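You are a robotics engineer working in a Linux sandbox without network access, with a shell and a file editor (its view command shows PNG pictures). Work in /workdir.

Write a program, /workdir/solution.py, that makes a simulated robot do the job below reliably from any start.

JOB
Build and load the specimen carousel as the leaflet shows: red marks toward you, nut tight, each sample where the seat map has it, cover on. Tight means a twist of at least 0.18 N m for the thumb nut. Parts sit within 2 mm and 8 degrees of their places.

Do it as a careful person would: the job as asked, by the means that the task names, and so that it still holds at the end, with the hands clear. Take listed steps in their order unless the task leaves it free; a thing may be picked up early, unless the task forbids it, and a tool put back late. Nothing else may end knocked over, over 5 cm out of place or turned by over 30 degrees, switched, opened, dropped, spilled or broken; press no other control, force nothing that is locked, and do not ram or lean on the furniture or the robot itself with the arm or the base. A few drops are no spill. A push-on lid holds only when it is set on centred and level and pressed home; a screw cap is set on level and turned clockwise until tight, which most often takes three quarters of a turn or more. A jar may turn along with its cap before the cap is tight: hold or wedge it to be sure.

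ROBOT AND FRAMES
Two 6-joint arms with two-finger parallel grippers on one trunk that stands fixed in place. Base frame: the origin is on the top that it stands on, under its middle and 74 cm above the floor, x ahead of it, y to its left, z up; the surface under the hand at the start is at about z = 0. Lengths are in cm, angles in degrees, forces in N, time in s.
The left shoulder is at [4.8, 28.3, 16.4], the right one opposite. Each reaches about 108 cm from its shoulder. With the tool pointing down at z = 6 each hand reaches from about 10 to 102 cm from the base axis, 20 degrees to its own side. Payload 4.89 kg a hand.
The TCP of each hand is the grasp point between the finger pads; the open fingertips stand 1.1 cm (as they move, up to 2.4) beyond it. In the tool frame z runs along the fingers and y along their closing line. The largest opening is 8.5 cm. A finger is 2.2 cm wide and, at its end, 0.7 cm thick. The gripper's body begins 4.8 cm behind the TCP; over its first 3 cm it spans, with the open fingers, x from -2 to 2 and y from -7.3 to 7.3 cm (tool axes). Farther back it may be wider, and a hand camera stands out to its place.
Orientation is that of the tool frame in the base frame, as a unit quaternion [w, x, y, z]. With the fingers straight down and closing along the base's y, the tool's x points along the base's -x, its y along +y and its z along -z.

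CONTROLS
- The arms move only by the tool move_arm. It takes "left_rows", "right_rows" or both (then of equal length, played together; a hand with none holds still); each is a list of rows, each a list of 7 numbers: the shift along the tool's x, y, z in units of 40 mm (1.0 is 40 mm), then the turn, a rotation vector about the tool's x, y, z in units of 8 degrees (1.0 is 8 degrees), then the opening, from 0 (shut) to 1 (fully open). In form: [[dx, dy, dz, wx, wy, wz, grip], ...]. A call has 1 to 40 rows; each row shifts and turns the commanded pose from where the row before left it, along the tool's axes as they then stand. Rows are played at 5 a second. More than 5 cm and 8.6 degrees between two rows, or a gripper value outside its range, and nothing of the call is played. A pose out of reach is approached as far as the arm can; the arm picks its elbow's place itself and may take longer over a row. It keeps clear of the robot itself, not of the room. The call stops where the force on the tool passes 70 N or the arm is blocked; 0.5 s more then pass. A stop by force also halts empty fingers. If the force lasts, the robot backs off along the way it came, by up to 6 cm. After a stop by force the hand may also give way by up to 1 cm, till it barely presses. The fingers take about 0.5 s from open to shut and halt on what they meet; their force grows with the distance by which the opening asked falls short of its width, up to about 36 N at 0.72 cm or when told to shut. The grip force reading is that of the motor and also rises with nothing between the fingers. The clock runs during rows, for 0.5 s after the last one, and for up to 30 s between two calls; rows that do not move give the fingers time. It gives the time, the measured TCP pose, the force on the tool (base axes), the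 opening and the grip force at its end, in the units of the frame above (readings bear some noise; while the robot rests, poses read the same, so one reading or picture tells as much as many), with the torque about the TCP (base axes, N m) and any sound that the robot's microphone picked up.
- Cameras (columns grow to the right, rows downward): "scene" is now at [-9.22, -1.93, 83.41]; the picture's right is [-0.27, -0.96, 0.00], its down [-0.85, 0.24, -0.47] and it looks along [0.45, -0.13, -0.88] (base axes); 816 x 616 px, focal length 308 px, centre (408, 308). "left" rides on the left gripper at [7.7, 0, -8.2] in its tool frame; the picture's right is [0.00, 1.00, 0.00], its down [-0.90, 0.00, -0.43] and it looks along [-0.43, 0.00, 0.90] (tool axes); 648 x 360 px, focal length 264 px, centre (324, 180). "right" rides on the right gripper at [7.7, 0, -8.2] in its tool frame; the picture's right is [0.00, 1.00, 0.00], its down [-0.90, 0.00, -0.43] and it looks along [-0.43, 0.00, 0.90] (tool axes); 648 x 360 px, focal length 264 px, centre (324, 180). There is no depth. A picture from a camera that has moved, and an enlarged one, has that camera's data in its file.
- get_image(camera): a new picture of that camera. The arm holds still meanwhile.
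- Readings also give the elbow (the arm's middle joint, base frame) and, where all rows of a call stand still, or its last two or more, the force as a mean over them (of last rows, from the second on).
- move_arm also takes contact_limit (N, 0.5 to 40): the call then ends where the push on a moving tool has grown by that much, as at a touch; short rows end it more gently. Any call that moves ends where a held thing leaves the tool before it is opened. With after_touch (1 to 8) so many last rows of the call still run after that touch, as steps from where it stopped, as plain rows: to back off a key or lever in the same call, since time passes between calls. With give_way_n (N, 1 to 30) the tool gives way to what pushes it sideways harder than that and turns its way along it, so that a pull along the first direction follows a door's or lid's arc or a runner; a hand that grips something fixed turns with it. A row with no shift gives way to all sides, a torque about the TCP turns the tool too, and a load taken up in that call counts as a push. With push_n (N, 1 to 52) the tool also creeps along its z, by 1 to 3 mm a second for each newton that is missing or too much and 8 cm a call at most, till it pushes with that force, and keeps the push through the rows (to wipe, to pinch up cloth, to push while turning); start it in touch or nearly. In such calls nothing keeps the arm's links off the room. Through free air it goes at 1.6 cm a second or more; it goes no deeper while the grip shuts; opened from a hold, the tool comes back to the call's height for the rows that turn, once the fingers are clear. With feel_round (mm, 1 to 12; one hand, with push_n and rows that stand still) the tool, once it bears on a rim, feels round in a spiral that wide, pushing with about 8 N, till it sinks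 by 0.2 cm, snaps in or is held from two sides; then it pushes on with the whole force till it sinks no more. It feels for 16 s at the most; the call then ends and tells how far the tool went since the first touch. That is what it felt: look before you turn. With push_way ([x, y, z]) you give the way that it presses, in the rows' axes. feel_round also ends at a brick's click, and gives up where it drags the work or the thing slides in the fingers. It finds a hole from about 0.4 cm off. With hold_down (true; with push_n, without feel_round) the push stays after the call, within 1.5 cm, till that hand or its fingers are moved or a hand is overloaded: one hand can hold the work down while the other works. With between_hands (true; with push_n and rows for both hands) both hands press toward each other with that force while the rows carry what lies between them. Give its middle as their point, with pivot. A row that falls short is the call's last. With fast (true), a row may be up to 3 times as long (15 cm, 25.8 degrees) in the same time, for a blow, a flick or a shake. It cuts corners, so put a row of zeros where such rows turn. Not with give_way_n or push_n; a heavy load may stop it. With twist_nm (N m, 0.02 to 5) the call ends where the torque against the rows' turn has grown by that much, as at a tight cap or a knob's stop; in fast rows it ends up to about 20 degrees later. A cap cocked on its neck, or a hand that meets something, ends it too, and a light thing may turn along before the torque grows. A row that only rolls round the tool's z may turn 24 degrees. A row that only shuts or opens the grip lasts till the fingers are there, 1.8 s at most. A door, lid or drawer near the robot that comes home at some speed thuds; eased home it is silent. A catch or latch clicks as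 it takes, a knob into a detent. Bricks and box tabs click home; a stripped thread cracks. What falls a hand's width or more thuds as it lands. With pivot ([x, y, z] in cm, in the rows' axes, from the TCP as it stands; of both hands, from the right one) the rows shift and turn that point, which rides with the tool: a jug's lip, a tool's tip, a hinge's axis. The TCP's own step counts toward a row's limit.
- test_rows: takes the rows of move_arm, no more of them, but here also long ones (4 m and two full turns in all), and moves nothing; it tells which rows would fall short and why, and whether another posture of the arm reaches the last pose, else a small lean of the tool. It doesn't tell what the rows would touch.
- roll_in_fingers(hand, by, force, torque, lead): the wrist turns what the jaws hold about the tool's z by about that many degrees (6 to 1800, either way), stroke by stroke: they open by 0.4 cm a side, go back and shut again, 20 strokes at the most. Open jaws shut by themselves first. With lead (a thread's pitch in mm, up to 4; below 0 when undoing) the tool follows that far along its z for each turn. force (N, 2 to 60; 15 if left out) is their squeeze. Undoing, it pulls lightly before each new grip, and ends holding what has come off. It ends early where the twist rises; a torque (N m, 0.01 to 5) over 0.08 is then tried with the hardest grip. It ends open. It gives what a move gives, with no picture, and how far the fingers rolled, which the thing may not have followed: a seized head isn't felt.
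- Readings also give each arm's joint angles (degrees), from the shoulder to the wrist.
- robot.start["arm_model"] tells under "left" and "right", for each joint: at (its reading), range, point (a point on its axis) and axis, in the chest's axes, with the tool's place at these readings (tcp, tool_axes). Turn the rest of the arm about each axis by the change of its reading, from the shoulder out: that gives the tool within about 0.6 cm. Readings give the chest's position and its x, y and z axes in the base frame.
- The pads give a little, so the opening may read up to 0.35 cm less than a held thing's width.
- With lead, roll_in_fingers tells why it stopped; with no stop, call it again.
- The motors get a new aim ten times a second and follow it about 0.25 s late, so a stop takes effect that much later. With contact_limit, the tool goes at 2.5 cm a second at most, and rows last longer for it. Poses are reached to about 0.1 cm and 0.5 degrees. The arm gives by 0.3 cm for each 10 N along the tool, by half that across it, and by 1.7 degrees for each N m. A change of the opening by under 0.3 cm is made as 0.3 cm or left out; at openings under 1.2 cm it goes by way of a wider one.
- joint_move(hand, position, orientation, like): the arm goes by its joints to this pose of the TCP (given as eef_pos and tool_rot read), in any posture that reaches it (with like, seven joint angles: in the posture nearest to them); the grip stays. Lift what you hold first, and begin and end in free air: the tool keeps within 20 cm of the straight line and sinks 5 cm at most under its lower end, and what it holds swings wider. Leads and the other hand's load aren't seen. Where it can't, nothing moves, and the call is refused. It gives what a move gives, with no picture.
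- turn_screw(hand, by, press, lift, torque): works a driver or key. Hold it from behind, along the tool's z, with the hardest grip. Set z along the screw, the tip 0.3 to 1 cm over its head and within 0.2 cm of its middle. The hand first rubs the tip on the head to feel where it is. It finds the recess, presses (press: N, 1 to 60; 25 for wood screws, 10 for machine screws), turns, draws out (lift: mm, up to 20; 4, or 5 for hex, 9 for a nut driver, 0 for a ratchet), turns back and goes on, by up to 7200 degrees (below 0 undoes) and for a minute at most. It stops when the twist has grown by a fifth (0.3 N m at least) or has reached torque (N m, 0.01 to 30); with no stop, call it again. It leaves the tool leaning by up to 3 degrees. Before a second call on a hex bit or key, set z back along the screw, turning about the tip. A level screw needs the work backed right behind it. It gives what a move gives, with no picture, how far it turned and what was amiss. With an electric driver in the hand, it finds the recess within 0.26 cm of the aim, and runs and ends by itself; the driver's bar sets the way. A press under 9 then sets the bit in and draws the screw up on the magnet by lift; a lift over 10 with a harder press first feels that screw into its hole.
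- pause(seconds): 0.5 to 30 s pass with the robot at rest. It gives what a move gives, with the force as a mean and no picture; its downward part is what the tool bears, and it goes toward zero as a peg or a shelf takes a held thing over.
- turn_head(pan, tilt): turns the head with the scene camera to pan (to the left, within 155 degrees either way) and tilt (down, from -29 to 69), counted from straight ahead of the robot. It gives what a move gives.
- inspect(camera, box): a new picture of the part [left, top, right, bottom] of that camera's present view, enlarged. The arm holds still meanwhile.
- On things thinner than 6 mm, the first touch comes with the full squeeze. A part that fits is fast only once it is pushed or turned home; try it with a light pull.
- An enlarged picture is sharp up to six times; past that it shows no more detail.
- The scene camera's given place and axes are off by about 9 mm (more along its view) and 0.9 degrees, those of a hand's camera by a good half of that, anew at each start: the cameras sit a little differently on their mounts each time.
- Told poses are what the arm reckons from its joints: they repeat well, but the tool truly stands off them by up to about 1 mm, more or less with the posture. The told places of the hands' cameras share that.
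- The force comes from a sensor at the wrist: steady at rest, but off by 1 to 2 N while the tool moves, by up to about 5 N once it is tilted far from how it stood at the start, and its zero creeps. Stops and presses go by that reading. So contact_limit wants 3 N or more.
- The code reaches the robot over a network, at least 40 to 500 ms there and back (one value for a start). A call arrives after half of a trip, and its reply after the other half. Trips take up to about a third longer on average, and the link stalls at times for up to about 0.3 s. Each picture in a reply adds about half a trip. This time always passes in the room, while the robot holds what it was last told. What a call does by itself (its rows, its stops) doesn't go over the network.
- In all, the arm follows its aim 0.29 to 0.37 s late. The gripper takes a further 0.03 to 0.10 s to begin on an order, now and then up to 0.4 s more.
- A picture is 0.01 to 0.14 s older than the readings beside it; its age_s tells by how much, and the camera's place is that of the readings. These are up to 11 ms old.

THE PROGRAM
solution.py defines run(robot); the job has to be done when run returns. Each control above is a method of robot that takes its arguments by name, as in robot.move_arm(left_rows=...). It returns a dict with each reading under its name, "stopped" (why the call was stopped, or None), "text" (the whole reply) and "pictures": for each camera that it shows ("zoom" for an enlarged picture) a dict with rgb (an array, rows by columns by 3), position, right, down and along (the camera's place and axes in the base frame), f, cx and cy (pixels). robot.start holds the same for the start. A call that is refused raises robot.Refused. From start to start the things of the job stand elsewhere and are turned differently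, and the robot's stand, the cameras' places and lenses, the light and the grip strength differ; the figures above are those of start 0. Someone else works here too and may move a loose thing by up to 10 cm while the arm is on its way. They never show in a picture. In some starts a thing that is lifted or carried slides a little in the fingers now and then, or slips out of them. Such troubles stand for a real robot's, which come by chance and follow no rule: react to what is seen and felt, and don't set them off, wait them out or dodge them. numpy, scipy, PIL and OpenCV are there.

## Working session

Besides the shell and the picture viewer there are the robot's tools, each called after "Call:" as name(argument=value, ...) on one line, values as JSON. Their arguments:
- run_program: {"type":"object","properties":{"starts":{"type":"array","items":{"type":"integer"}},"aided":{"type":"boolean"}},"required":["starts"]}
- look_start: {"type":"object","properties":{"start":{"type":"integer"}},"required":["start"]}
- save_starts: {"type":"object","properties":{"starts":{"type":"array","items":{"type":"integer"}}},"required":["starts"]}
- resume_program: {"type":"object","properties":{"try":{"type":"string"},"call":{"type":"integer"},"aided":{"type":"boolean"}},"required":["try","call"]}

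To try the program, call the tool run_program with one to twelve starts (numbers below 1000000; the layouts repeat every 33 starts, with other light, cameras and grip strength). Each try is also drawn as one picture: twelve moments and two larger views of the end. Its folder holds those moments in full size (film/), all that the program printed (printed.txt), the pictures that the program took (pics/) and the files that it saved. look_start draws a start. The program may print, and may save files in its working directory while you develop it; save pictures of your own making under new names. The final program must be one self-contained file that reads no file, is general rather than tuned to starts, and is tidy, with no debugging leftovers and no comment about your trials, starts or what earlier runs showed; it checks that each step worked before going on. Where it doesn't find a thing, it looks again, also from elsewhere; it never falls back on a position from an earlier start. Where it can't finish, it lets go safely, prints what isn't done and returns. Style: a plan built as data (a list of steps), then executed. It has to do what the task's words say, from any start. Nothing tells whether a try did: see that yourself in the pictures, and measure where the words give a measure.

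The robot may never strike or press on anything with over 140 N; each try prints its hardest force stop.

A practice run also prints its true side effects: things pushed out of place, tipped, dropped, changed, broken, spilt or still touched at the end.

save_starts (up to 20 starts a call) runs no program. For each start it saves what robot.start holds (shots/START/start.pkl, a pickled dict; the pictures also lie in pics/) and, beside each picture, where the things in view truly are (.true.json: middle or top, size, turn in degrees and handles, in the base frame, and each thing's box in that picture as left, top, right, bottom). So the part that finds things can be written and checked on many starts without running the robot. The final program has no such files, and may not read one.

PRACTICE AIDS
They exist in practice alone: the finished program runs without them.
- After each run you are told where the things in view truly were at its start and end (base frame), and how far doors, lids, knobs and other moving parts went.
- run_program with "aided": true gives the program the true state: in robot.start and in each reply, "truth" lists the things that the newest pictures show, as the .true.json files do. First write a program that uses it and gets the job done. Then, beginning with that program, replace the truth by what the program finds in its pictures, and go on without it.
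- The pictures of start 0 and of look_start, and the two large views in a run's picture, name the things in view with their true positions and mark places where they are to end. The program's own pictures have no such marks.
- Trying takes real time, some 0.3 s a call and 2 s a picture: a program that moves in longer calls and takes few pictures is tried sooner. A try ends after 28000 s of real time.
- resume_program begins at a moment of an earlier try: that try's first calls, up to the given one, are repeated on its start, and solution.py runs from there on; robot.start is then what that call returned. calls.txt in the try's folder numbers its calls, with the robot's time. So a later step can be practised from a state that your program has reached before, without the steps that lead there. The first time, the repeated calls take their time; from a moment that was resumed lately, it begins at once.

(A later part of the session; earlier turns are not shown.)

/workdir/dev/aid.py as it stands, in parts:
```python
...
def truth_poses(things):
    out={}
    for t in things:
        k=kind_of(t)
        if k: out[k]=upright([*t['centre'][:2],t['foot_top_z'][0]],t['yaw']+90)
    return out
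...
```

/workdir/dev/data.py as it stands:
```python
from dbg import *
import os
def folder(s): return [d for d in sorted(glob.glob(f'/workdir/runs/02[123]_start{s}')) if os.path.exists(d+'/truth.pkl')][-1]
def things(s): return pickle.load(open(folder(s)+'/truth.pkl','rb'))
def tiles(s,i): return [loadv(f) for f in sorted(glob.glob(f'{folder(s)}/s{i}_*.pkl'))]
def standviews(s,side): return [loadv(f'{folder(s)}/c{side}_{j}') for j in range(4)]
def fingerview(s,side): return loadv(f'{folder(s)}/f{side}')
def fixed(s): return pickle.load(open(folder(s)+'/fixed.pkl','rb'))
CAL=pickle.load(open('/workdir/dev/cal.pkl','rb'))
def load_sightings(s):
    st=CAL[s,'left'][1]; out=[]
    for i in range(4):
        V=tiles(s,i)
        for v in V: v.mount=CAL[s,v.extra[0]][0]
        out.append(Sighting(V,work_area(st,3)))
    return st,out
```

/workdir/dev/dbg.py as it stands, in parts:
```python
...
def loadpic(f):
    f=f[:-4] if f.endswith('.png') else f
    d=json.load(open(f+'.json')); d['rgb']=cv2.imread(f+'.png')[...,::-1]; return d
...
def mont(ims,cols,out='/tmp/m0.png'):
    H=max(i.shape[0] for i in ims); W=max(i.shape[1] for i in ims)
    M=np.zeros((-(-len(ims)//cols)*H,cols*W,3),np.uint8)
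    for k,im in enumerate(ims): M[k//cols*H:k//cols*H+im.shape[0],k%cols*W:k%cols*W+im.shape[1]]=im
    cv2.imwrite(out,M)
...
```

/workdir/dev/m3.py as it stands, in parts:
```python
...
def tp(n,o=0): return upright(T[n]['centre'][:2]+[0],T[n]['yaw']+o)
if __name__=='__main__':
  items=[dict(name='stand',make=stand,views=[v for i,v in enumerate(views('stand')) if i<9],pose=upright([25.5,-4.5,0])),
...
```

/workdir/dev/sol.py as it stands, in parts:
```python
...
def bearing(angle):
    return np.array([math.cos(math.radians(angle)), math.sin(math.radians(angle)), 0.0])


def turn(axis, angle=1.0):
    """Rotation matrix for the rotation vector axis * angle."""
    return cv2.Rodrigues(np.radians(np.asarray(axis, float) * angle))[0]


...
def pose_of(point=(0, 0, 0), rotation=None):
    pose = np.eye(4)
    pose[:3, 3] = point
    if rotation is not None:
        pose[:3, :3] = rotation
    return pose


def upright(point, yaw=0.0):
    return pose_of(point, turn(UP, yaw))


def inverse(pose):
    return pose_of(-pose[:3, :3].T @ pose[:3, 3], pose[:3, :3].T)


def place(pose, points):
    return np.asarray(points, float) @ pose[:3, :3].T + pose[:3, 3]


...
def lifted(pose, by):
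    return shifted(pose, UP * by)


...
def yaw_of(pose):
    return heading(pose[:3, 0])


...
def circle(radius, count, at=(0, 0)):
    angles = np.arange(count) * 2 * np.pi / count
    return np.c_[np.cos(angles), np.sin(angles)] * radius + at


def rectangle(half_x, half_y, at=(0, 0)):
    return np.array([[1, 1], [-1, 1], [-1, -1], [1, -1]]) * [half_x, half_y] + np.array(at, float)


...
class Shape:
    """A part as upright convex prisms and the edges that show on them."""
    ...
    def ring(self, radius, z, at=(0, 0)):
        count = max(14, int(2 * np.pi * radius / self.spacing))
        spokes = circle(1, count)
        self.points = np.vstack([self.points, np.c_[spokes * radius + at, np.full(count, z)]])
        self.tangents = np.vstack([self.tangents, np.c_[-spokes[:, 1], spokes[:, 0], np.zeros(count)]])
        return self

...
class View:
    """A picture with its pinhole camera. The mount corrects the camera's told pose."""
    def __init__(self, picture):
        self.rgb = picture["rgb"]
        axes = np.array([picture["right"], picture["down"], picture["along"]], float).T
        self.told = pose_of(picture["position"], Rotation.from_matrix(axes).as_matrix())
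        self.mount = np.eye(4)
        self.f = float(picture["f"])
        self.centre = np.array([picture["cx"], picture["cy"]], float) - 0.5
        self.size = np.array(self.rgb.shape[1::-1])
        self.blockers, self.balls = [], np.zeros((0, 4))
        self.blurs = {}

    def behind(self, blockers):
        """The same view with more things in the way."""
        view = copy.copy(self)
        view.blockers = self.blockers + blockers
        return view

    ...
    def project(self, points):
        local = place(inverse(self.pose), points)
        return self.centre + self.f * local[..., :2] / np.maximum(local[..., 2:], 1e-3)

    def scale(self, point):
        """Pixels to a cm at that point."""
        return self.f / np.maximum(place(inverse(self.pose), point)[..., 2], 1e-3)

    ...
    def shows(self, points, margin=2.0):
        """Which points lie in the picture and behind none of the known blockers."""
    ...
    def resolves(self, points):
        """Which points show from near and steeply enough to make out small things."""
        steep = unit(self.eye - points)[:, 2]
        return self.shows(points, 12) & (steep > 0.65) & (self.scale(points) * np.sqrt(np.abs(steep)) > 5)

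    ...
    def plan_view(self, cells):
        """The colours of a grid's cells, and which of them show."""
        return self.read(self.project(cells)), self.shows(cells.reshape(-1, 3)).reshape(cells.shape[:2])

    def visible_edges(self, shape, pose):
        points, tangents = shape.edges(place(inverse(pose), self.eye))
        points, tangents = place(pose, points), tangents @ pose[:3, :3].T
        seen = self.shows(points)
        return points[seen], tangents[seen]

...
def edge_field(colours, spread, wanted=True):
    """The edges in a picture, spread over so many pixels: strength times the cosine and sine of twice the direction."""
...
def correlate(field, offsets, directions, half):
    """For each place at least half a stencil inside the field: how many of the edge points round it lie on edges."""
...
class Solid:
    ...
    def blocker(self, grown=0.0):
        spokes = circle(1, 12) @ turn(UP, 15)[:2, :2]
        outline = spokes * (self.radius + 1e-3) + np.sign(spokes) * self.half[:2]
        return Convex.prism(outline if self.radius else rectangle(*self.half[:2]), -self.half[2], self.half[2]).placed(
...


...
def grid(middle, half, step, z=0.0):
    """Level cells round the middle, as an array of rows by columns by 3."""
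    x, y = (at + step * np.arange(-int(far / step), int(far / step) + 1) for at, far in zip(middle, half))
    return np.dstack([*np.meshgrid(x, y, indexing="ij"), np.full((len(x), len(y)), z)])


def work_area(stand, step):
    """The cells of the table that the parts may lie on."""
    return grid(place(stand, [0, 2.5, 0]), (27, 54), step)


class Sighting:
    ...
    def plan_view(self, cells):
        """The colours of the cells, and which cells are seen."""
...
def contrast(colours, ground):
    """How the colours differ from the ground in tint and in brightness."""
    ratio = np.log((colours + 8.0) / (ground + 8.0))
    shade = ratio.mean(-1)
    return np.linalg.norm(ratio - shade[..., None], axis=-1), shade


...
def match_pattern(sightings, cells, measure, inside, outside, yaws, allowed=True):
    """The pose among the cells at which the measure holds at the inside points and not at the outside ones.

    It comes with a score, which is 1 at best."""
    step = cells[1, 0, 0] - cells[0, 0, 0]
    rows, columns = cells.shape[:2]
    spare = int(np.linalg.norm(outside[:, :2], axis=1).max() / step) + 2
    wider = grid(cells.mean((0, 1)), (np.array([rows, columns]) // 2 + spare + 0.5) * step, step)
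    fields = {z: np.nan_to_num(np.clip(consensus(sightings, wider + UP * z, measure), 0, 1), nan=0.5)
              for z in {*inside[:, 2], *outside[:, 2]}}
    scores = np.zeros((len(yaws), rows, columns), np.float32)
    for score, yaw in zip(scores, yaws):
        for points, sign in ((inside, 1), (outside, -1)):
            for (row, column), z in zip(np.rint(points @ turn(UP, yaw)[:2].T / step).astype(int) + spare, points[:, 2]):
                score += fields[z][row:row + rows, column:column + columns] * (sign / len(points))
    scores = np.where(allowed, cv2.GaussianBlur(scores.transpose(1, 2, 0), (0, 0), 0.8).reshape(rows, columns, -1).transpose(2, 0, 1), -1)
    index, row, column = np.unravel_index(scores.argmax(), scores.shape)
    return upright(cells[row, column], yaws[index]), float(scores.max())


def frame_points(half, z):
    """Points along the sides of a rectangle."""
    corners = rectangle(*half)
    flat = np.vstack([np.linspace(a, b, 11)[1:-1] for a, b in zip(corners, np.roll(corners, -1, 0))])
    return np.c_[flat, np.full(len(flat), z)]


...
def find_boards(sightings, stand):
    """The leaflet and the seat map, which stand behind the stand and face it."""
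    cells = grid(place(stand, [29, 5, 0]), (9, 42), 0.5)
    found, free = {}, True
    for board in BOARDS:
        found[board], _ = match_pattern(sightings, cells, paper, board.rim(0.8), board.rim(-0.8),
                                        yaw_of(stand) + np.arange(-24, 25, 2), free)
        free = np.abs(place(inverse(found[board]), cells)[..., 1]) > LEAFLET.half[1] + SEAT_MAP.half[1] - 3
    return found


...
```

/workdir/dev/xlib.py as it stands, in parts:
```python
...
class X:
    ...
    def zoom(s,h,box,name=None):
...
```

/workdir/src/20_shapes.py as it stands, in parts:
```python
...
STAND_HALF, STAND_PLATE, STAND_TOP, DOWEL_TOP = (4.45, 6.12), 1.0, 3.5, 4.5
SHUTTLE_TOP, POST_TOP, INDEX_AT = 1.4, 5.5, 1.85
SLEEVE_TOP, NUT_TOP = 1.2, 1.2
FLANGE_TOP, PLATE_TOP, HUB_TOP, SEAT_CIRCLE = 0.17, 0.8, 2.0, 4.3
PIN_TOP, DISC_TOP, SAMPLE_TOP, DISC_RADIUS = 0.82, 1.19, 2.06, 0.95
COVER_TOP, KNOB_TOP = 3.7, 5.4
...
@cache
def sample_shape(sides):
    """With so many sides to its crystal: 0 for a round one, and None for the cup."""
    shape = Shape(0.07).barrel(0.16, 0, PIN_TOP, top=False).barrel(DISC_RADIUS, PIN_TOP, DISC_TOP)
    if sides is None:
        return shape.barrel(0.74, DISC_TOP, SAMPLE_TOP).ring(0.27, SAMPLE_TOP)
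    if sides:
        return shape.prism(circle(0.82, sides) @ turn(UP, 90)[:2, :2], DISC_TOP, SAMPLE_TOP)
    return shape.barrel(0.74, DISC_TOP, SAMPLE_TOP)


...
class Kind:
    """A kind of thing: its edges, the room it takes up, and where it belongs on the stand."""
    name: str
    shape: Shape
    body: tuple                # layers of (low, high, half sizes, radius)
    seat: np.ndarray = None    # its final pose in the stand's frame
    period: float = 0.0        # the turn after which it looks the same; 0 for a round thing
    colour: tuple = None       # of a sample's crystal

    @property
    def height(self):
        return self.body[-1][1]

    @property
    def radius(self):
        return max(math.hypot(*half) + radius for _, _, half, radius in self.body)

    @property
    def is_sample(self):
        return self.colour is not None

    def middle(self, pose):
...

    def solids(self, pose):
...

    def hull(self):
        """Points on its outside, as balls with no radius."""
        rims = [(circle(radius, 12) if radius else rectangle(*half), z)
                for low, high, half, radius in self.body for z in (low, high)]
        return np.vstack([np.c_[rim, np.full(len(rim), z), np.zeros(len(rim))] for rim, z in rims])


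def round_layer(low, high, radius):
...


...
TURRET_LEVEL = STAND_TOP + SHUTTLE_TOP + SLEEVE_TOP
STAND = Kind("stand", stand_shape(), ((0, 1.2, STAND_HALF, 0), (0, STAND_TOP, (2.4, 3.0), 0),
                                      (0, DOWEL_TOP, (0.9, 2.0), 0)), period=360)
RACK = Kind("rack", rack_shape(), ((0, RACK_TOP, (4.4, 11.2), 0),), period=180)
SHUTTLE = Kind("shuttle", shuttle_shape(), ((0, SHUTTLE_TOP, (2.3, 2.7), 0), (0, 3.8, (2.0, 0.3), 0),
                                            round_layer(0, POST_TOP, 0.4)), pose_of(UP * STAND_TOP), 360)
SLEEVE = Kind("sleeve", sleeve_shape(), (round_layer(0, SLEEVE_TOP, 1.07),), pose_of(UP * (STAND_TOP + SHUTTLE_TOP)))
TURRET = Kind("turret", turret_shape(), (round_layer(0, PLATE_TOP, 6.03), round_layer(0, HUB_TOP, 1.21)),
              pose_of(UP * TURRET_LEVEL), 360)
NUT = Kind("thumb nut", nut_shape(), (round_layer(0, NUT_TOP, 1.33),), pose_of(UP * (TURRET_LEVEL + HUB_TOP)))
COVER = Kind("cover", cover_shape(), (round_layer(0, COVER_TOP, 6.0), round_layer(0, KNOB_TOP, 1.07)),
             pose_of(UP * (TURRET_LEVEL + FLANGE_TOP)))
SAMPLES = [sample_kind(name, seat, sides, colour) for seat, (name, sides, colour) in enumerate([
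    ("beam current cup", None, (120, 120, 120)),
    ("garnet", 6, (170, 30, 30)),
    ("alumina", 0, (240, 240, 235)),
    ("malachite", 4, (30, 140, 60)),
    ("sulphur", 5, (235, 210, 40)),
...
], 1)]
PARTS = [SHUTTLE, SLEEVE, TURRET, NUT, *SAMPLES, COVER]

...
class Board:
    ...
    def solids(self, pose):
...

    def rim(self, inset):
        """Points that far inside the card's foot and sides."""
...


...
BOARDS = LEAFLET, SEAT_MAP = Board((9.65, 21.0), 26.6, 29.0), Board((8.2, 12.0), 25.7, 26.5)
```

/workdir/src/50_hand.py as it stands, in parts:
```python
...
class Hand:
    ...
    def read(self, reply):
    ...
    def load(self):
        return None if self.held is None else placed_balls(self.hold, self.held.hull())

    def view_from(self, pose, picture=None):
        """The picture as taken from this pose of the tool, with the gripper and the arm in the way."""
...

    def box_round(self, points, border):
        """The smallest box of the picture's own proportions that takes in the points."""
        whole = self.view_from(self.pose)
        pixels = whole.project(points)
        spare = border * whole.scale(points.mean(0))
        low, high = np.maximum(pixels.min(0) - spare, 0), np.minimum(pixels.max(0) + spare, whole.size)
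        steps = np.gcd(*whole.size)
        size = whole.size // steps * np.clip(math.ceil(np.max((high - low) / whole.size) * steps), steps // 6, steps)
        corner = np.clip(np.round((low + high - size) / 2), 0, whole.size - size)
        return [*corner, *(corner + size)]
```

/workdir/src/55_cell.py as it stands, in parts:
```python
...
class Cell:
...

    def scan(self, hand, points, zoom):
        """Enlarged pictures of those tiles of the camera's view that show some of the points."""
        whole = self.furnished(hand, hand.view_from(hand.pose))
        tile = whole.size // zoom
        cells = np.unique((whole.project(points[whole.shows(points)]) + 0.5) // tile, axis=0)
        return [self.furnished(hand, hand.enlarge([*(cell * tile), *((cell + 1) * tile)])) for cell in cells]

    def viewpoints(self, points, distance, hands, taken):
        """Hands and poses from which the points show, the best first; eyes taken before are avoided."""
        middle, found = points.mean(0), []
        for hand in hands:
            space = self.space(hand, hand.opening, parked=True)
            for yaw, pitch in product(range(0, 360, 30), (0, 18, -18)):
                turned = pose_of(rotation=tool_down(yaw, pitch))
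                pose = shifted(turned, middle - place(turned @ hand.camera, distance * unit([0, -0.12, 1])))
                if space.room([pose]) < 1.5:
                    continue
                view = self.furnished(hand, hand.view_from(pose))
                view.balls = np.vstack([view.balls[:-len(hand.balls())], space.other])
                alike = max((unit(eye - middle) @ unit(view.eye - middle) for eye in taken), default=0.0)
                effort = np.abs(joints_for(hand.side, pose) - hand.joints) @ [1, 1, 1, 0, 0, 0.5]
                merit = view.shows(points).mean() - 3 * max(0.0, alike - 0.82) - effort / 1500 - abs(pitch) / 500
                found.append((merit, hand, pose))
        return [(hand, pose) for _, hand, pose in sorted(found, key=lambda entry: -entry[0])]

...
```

```bash
cd /workdir && python3 - <<'EOF'
f='/workdir/src/20_shapes.py'; s=open(f).read()
s=s.replace('= 0.82, 1.19, 2.06, 0.95','= 0.84, 1.2, 2.07, 0.95').replace('.ring(0.27, SAMPLE_TOP)','.ring(0.25, SAMPLE_TOP)')
a=s.index('def finger_shape'); b=s.index('@cache\ndef sample_shape')
open('/workdir/dev/finger_shape.txt','w').write(s[a:b]); s=s[:a]+s[b:]
s=s.replace('''    colour: tuple = None       # of a sample's crystal
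''','''    colour: tuple = None       # of a small thing; a sample's is that of its crystal
''')
s=s.replace('''    @property
    def is_sample(self):
        return self.colour is not None

''','''    @property
    def is_sample(self):
        return self in SAMPLES

''')
s=s.replace('''    def hull(self):''','''    def laid(self, rotation, middle, floor):
        """The pose that is turned so and rests on the floor, with its middle over that point."""
        pose = pose_of(middle - rotation @ UP * self.height / 2, rotation)
        return lifted(pose, floor - self.outside(pose)[:, 2].min())

    def outside(self, pose):
        return place(pose, self.hull[:, :3])

    @cached_property
    def rests(self):
        """The ways it may be turned when it lies free."""
        tilts = [turn(bearing(side), tilt) for tilt in (41, 107) for side in range(0, 360, 20)] + [turn([1, 0, 0], 180)]
        spins = np.arange(0, self.period or 1, 15 if self.is_sample else 3)
        return [tilt @ turn(UP, spin) for tilt in [np.eye(3)] + tilts * self.is_sample for spin in spins]

    @cached_property
    def hull(self):''')
s=s.replace('''(round_layer(0, SLEEVE_TOP, 1.07),), pose_of(UP * (STAND_TOP + SHUTTLE_TOP)))''','''(round_layer(0, SLEEVE_TOP, 1.07),), pose_of(UP * (STAND_TOP + SHUTTLE_TOP)),
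              colour=(200, 150, 30))''')
s=s.replace('''pose_of(UP * (TURRET_LEVEL + HUB_TOP)))''','''pose_of(UP * (TURRET_LEVEL + HUB_TOP)),
           colour=(50, 50, 50))''')
s=s.replace('PARTS = [SHUTTLE','SMALL = [SLEEVE, NUT, *SAMPLES]\nPARTS = [SHUTTLE')
open(f,'w').write(s)
f='/workdir/src/50_hand.py'; s=open(f).read()
s=s.replace('self.held.hull()','self.held.hull')
s=s.replace('''    def box_round(''','''    def picture(self):
        return self.view_from(self.pose, self.robot.get_image(camera=self.side)["pictures"][self.side])

    def box_round(''')
open(f,'w').write(s)
f='/workdir/src/55_cell.py'; s=open(f).read()
a=s.index('    def scan('); b=s.index('    def viewpoints(')
s=s[:a]+s[b:]
s=s.replace('view.shows(points).mean() - 3','view.resolves(points).mean() - 3')
open(f,'w').write(s)
EOF
cat > src/65_plan_view.py <<'EOF'
# ---------------------------------------------------------------- the table from above

def grid(middle, half, step, z=0.0):
    """Level cells round the middle, as an array of rows by columns by 3."""
    x, y = (at + step * np.arange(-int(far / step), int(far / step) + 1) for at, far in zip(middle, half))
    return np.dstack([*np.meshgrid(x, y, indexing="ij"), np.full((len(x), len(y)), z)])


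def work_area(stand, step):
    """The cells of the table that the parts may lie on."""
    return grid(place(stand, [3, 2.5, 0]), (30, 54), step)


def table_colour(view, stand):
    colours, seen = view.plan_view(grid(place(stand, [0, 0, 0]), (18, 40), 2))
    return np.median(colours[seen], axis=0) if seen.any() else np.full(3, 128.0)


def contrast(colours, ground):
    """How the colours differ from the ground in tint and in brightness."""
    ratio = np.log((colours + 8.0) / (ground + 8.0))
    shade = ratio.mean(-1)
    return ratio - shade[..., None], shade


def paper(colours, table):
    tint, shade = contrast(colours, table)
    return np.minimum((tint[..., 2] - tint[..., 0]) / 0.2, (shade + 0.7) / 0.3)


def blue(colours, _):
    return 3 * (colours[..., 2] - colours[..., 0]) / (colours[..., 2] + colours[..., 0] + 40)


def match_pattern(sights, cells, measure, inside, outside, yaws, allowed=True):
    """The pose among the cells at which the measure holds at the inside points and not at the outside ones.

    The sights are pairs of a view and the table's colour in it."""
    step = cells[1, 0, 0] - cells[0, 0, 0]
    rows, columns = cells.shape[:2]
    spare = int(np.linalg.norm(outside[:, :2], axis=1).max() / step) + 2
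    wider = grid(cells.mean((0, 1)), (np.array([rows, columns]) // 2 + spare + 0.5) * step, step)
    fields = {}
    for z in {*inside[:, 2], *outside[:, 2]}:
        least = np.full(wider.shape[:2], np.nan)
        for view, table in sights:
            colours, seen = view.plan_view(wider + UP * z)
            least[seen] = np.fmin(least, measure(colours, table))[seen]
        fields[z] = cv2.GaussianBlur(np.nan_to_num(np.clip(least, 0, 1), nan=0.5), (0, 0), 0.8)
    scores = np.zeros((len(yaws), rows, columns))
    for score, yaw in zip(scores, yaws):
        for points, sign in ((inside, 1), (outside, -1)):
            for (row, column), z in zip(np.rint(points @ turn(UP, yaw)[:2].T / step).astype(int) + spare, points[:, 2]):
                score += fields[z][row:row + rows, column:column + columns] * (sign / len(points))
    index, row, column = np.unravel_index(np.where(allowed, scores, -1).argmax(), scores.shape)
    return upright(cells[row, column], yaws[index])


def frame_points(half, z):
    """Points along the sides of a rectangle."""
    corners = rectangle(*half)
    flat = np.vstack([np.linspace(a, b, 11)[1:-1] for a, b in zip(corners, np.roll(corners, -1, 0))])
    return np.c_[flat, np.full(len(flat), z)]


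def find_plate(views, cells):
    """Where the stand's blue plate lies."""
    inside, outside = (frame_points(np.add(STAND_HALF, rim), STAND_PLATE) for rim in (-1, 1))
    return match_pattern([(view, None) for view in views], cells, blue, inside, outside, np.arange(0, 180, 5))


def find_boards(views, stand):
    """The leaflet and the seat map, which stand behind the stand and face it."""
    sights = [(view, table_colour(view, stand)) for view in views]
    cells = grid(place(stand, [29, 5, 0]), (9, 42), 0.5)
    found, free = {}, True
    for board in BOARDS:
        found[board] = match_pattern(sights, cells, paper, board.rim(0.8), board.rim(-0.8),
                                     yaw_of(stand) + np.arange(-24, 25, 2), free)
        free = np.abs(place(inverse(found[board]), cells)[..., 1]) > LEAFLET.half[1] + SEAT_MAP.half[1] - 3
    return found


PLAN_STEP = 0.2
SMALL_THING = Shape(0.1).ring(0.8, 1.7).ring(1.0, 1.7).ring(1.25, 1.7)


class Plan:
    """A view laid flat over the table, without the edges of the things already known."""

    def __init__(self, view, cells):
        self.view, self.cells, self.fields = view, cells, {}
        self.fresh = np.ones(view.rgb.shape[:2], np.uint8)

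    def erase(self, shape, pose):
        radius = max(2, round(0.35 * float(self.view.scale(pose[:3, 3]))))
        for pixel in np.rint(self.view.project(self.view.visible_edges(shape, pose)[0])).astype(int):
            cv2.circle(self.fresh, pixel.tolist(), radius, 0, -1)
        self.fields = {}

    def field(self, z):
        if z not in self.fields:
            colours, seen = self.view.plan_view(self.cells + UP * z)
            fresh = cv2.remap(self.fresh, np.float32(self.view.project(self.cells + UP * z)), None, cv2.INTER_NEAREST)
            self.fields[z] = edge_field(colours, 1.0, cv2.erode(np.uint8(seen), np.ones((5, 5))) & fresh)
        return self.fields[z]

    def spots(self, shape, period, floor, count):
        """Where the shape's level edges are borne out best: pairs of a score and the shape's middle."""
        flat = np.abs(shape.tangents[:, 2]) < 0.1
        points, tangents = shape.points[flat], shape.tangents[flat]
        levels = np.round(points[:, 2] * 2.5) / 2.5
        half = int(np.linalg.norm(points[:, :2], axis=1).max() / PLAN_STEP) + 1
        fields = {z: np.pad(self.field(z + floor), [(half, half)] * 2 + [(0, 0)]) for z in set(levels)
                  if np.mean(levels == z) > 0.1}
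        scores = 0
        for yaw in np.arange(0, period or 1, 4):
            to_plan = turn(UP, yaw)[1::-1].T
            scores = np.maximum(scores, sum(
                correlate(field, points[levels == z] @ to_plan / PLAN_STEP, tangents[levels == z] @ to_plan, half)
                for z, field in fields.items()) / len(points))
        found = []
        for _ in range(count):
            _, score, _, at = cv2.minMaxLoc(scores)
            found.append((score, self.cells[at[::-1]] + UP * floor + shape.middle))
            cv2.circle(scores, at, half, 0, -1)
        return found
EOF
cat > /tmp/a.py <<'EOF'
import sys; sys.path.insert(0,'/workdir/dev')
from data import *
def whole(s,i):
    v0=tiles(s,i)[0]; F=sorted(glob.glob(folder(s)+'/pics/*zoom.png'))
    for f in F[:12]:
        d=loadpic(f)
        if d['f']<300 and np.linalg.norm(np.array(d['position'])-v0.told[:3,3])<1:
            v=View(d); v.told,v.blockers,v.balls,v.mount=v0.told,v0.blockers,v0.balls,CAL[s,v0.extra[0]][0]; return v
if __name__=='__main__':
  ims=[]
  for s in (0,6,13,23):
    st=CAL[s,'left'][1]; T=truth_poses(things(s).values()); V=[whole(s,i) for i in (0,1)]
    B=find_boards(V,st)
    for v in V:
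        v=v.behind([x.blocker(.3) for b,p in B.items() for x in b.solids(p)])
        t=time.time(); P=Plan(v,work_area(st,PLAN_STEP)); P.erase(STAND.shape,st); im=v.rgb[...,::-1].copy()
        for k,per in ((RACK,180),(TURRET,0),(COVER,0),(SHUTTLE,180)):
            sp=P.spots(k.shape,per,0,2); print(s,k.name,[('%.2f'%sc,'%.1f'%gap(p,T[k][:3,3])) for sc,p in sp],'vis %.1f'%v.shows(k.outside(T[k])).mean())
            P.erase(k.shape,T[k])
        sp=P.spots(SMALL_THING,0,0,16); print([('%.2f'%sc,'%.1f'%min(gap(p,T[k][:3,3]) for k in SMALL)) for sc,p in sp],sum(v.shows(T[k][:3,3]+UP)[0] for k in SMALL),'%.1f'%(time.time()-t))
        for sc,p in sp: cv2.putText(im,'%d'%(sc*100),tuple(map(int,v.project(p)+6)),0,.4,(0,0,255),1)
        ims.append(im)
  mont(ims,2)
EOF
sed -i 's/^def load_sightings.*/def _unused(s):/' dev/data.py; export OMP_NUM_THREADS=1 OPENBLAS_NUM_THREADS=1; time python3 /tmp/a.py
```

```text
Traceback (most recent call last):
  File "<stdin>", line 3, in <module>
ValueError: substring not found
Traceback (most recent call last):
  File "/tmp/a.py", line 18, in <module>
    sp=P.spots(k.shape,per,0,2); print(s,k.name,[('%.2f'%sc,'%.1f'%gap(p,T[k][:3,3])) for sc,p in sp],'vis %.1f'%v.shows(k.outside(T[k])).mean())
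                                                                                                                         ^^^^^^^^^
AttributeError: 'Kind' object has no attribute 'outside'

real	0m2.205s
user	0m1.817s
sys	0m0.383s
```

View /tmp/m0.png

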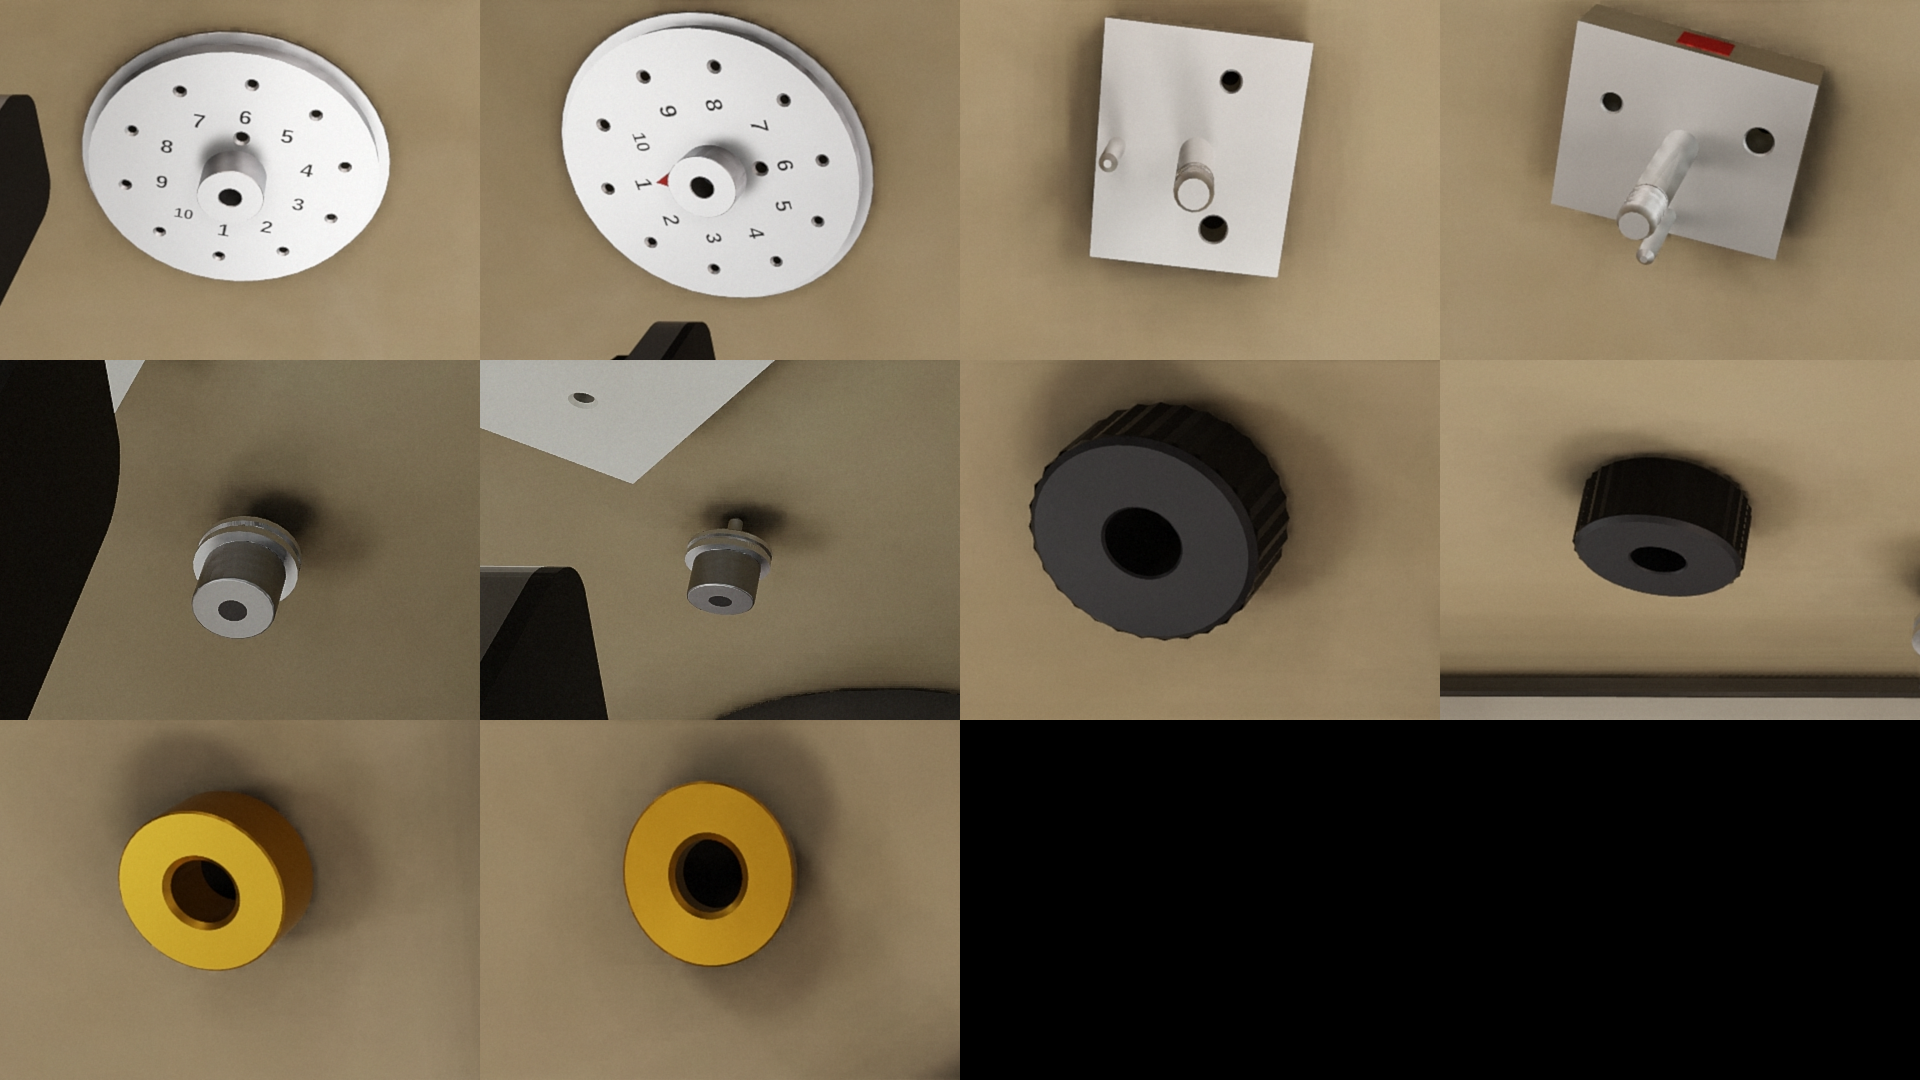

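```bash
cd /workdir && python3 - <<'EOF'
f='/workdir/src/20_shapes.py'; s=open(f).read()
s=s.replace('= 0.82, 1.19, 2.06, 0.95','= 0.84, 1.2, 2.07, 0.95').replace('.ring(0.27, SAMPLE_TOP)','.ring(0.25, SAMPLE_TOP)')
s=s.replace('''    colour: tuple = None       # of a sample's crystal
''','''    colour: tuple = None       # of a small thing; a sample's is that of its crystal
''')
s=s.replace('''        return self.colour is not None
''','''        return self in SAMPLES
''')
s=s.replace('''    def hull(self):''','''    def laid(self, rotation, middle, floor):
        """The pose that is turned so and rests on the floor, with its middle over that point."""
        pose = pose_of(middle - rotation @ UP * self.height / 2, rotation)
        return lifted(pose, floor - self.outside(pose)[:, 2].min())

    def outside(self, pose):
        return place(pose, self.hull[:, :3])

    @cached_property
    def rests(self):
        """The ways it may be turned when it lies free."""
        tilts = [turn(bearing(side), tilt) for tilt in (41, 107) for side in range(0, 360, 20)] + [turn([1, 0, 0], 180)]
        spins = np.arange(0, self.period or 1, 15 if self.is_sample else 3)
        return [tilt @ turn(UP, spin) for tilt in [np.eye(3)] + tilts * self.is_sample for spin in spins]

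    @cached_property
    def hull(self):''')
s=s.replace('''(round_layer(0, SLEEVE_TOP, 1.07),), pose_of(UP * (STAND_TOP + SHUTTLE_TOP)))''','''(round_layer(0, SLEEVE_TOP, 1.07),), pose_of(UP * (STAND_TOP + SHUTTLE_TOP)),
              colour=(200, 150, 30))''')
s=s.replace('''pose_of(UP * (TURRET_LEVEL + HUB_TOP)))''','''pose_of(UP * (TURRET_LEVEL + HUB_TOP)),
           colour=(50, 50, 50))''')
s=s.replace('PARTS = [SHUTTLE','SMALL = [SLEEVE, NUT, *SAMPLES]\nPARTS = [SHUTTLE')
open(f,'w').write(s)
f='/workdir/src/50_hand.py'; s=open(f).read()
s=s.replace('self.held.hull()','self.held.hull')
s=s.replace('''    def box_round(''','''    def picture(self):
        return self.view_from(self.pose, self.robot.get_image(camera=self.side)["pictures"][self.side])

    def box_round(''')
open(f,'w').write(s)
f='/workdir/src/55_cell.py'; s=open(f).read()
a=s.index('    def scan('); b=s.index('    def viewpoints(')
s=s[:a]+s[b:]
s=s.replace('view.shows(points).mean() - 3','view.resolves(points).mean() - 3')
open(f,'w').write(s)
EOF
export OMP_NUM_THREADS=1 OPENBLAS_NUM_THREADS=1; time python3 /tmp/a.py | sed "s/'//g"
```

```text
0 rack [(0.21, 50.2), (0.20, 30.3)] vis 0.0
0 turret [(0.34, 0.1), (0.10, 19.2)] vis 0.9
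0 cover [(0.13, 64.4), (0.12, 42.2)] vis 0.0
0 shuttle [(0.61, 0.2), (0.20, 17.8)] vis 1.0
[(0.66, 0.3), (0.50, 0.6), (0.49, 0.3), (0.49, 0.2), (0.42, 0.2), (0.39, 0.2), (0.17, 15.2), (0.16, 12.3), (0.15, 13.1), (0.14, 11.8), (0.14, 3.1), (0.14, 20.2), (0.14, 25.1), (0.14, 19.5), (0.14, 25.5), (0.13, 19.7)] 6 3.6
0 rack [(0.53, 0.1), (0.24, 33.4)] vis 1.0
0 turret [(0.26, 56.1), (0.10, 82.6)] vis 0.0
0 cover [(0.49, 0.3), (0.13, 41.1)] vis 1.0
0 shuttle [(0.22, 34.0), (0.18, 40.1)] vis 0.0
[(0.55, 0.1), (0.43, 0.4), (0.39, 0.1), (0.35, 0.1), (0.32, 0.3), (0.30, 0.2), (0.27, 0.1), (0.21, 1.5), (0.21, 1.6), (0.20, 1.7), (0.19, 1.8), (0.16, 7.3), (0.16, 10.2), (0.15, 1.2), (0.15, 3.4), (0.15, 5.5)] 8 3.5
6 rack [(0.16, 28.5), (0.15, 22.5)] vis 0.5
6 turret [(0.41, 0.1), (0.11, 25.9)] vis 1.0
6 cover [(0.15, 67.0), (0.12, 54.9)] vis 0.0
6 shuttle [(0.19, 3.9), (0.19, 8.0)] vis 0.1
[(0.67, 0.6), (0.52, 0.6), (0.49, 0.2), (0.44, 0.4), (0.38, 0.1), (0.31, 0.5), (0.25, 0.3), (0.15, 16.3), (0.15, 26.2), (0.15, 21.6), (0.14, 21.8), (0.14, 1.7), (0.14, 3.3), (0.13, 25.4), (0.13, 2.9), (0.13, 14.9)] 7 3.3
6 rack [(0.55, 0.1), (0.20, 34.1)] vis 1.0
6 turret [(0.31, 55.6), (0.11, 81.6)] vis 0.0
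6 cover [(0.56, 0.2), (0.15, 37.8)] vis 1.0
6 shuttle [(0.49, 0.2), (0.22, 7.9)] vis 0.9
[(0.75, 0.2), (0.65, 0.2), (0.51, 0.4), (0.46, 0.2), (0.42, 0.2), (0.31, 0.2), (0.31, 0.2), (0.19, 0.6), (0.19, 2.0), (0.18, 1.5), (0.17, 6.8), (0.17, 17.3), (0.15, 8.2), (0.15, 20.3), (0.14, 11.3), (0.14, 8.2)] 8 2.9
13 rack [(0.53, 0.1), (0.16, 16.4)] vis 1.0
13 turret [(0.32, 70.4), (0.09, 61.4)] vis 0.0
13 cover [(0.63, 0.2), (0.14, 15.7)] vis 1.0
13 shuttle [(0.23, 29.2), (0.21, 53.9)] vis 0.0
[(0.70, 0.1), (0.56, 0.4), (0.36, 0.3), (0.36, 0.1), (0.33, 0.2), (0.30, 1.7), (0.29, 0.2), (0.26, 0.2), (0.24, 1.6), (0.19, 1.4), (0.17, 1.8), (0.17, 13.6), (0.15, 11.0), (0.15, 1.7), (0.14, 24.4), (0.14, 1.6)] 7 2.5
13 rack [(0.18, 36.3), (0.17, 50.7)] vis 0.5
13 turret [(0.42, 0.2), (0.09, 22.0)] vis 1.0
13 cover [(0.13, 56.2), (0.11, 36.2)] vis 0.0
13 shuttle [(0.61, 0.1), (0.22, 3.5)] vis 1.0
[(0.54, 0.5), (0.47, 0.1), (0.46, 0.1), (0.38, 0.1), (0.38, 0.1), (0.37, 0.2), (0.35, 0.1), (0.28, 0.2), (0.15, 12.2), (0.15, 13.0), (0.14, 1.5), (0.14, 10.9), (0.14, 24.6), (0.13, 2.2), (0.13, 15.1), (0.13, 23.1)] 8 3.0
23 rack [(0.20, 28.6), (0.14, 53.0)] vis 0.0
23 turret [(0.39, 0.3), (0.11, 13.6)] vis 1.0
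23 cover [(0.15, 0.0), (0.15, 67.2)] vis 0.2
23 shuttle [(0.57, 0.1), (0.21, 4.5)] vis 1.0
[(0.54, 0.0), (0.51, 0.1), (0.51, 0.3), (0.46, 0.4), (0.42, 0.1), (0.42, 0.3), (0.29, 0.3), (0.26, 0.5), (0.18, 26.4), (0.17, 1.4), (0.16, 24.5), (0.15, 17.9), (0.15, 0.6), (0.14, 10.4), (0.14, 26.7), (0.14, 25.2)] 9 3.7
23 rack [(0.50, 0.2), (0.19, 20.2)] vis 1.0
23 turret [(0.29, 59.4), (0.09, 80.4)] vis 0.0
23 cover [(0.51, 0.3), (0.13, 39.6)] vis 1.0
23 shuttle [(0.19, 31.0), (0.18, 53.2)] vis 0.0
[(0.48, 0.1), (0.39, 0.3), (0.26, 0.1), (0.25, 0.4), (0.19, 0.8), (0.18, 12.2), (0.16, 10.4), (0.14, 13.4), (0.14, 3.9), (0.14, 10.6), (0.13, 10.1), (0.13, 11.5), (0.13, 11.5), (0.12, 5.8), (0.12, 16.0), (0.12, 7.5)] 4 4.0
real	0m30.664s
user	0m26.610s
sys	0m4.160s
```

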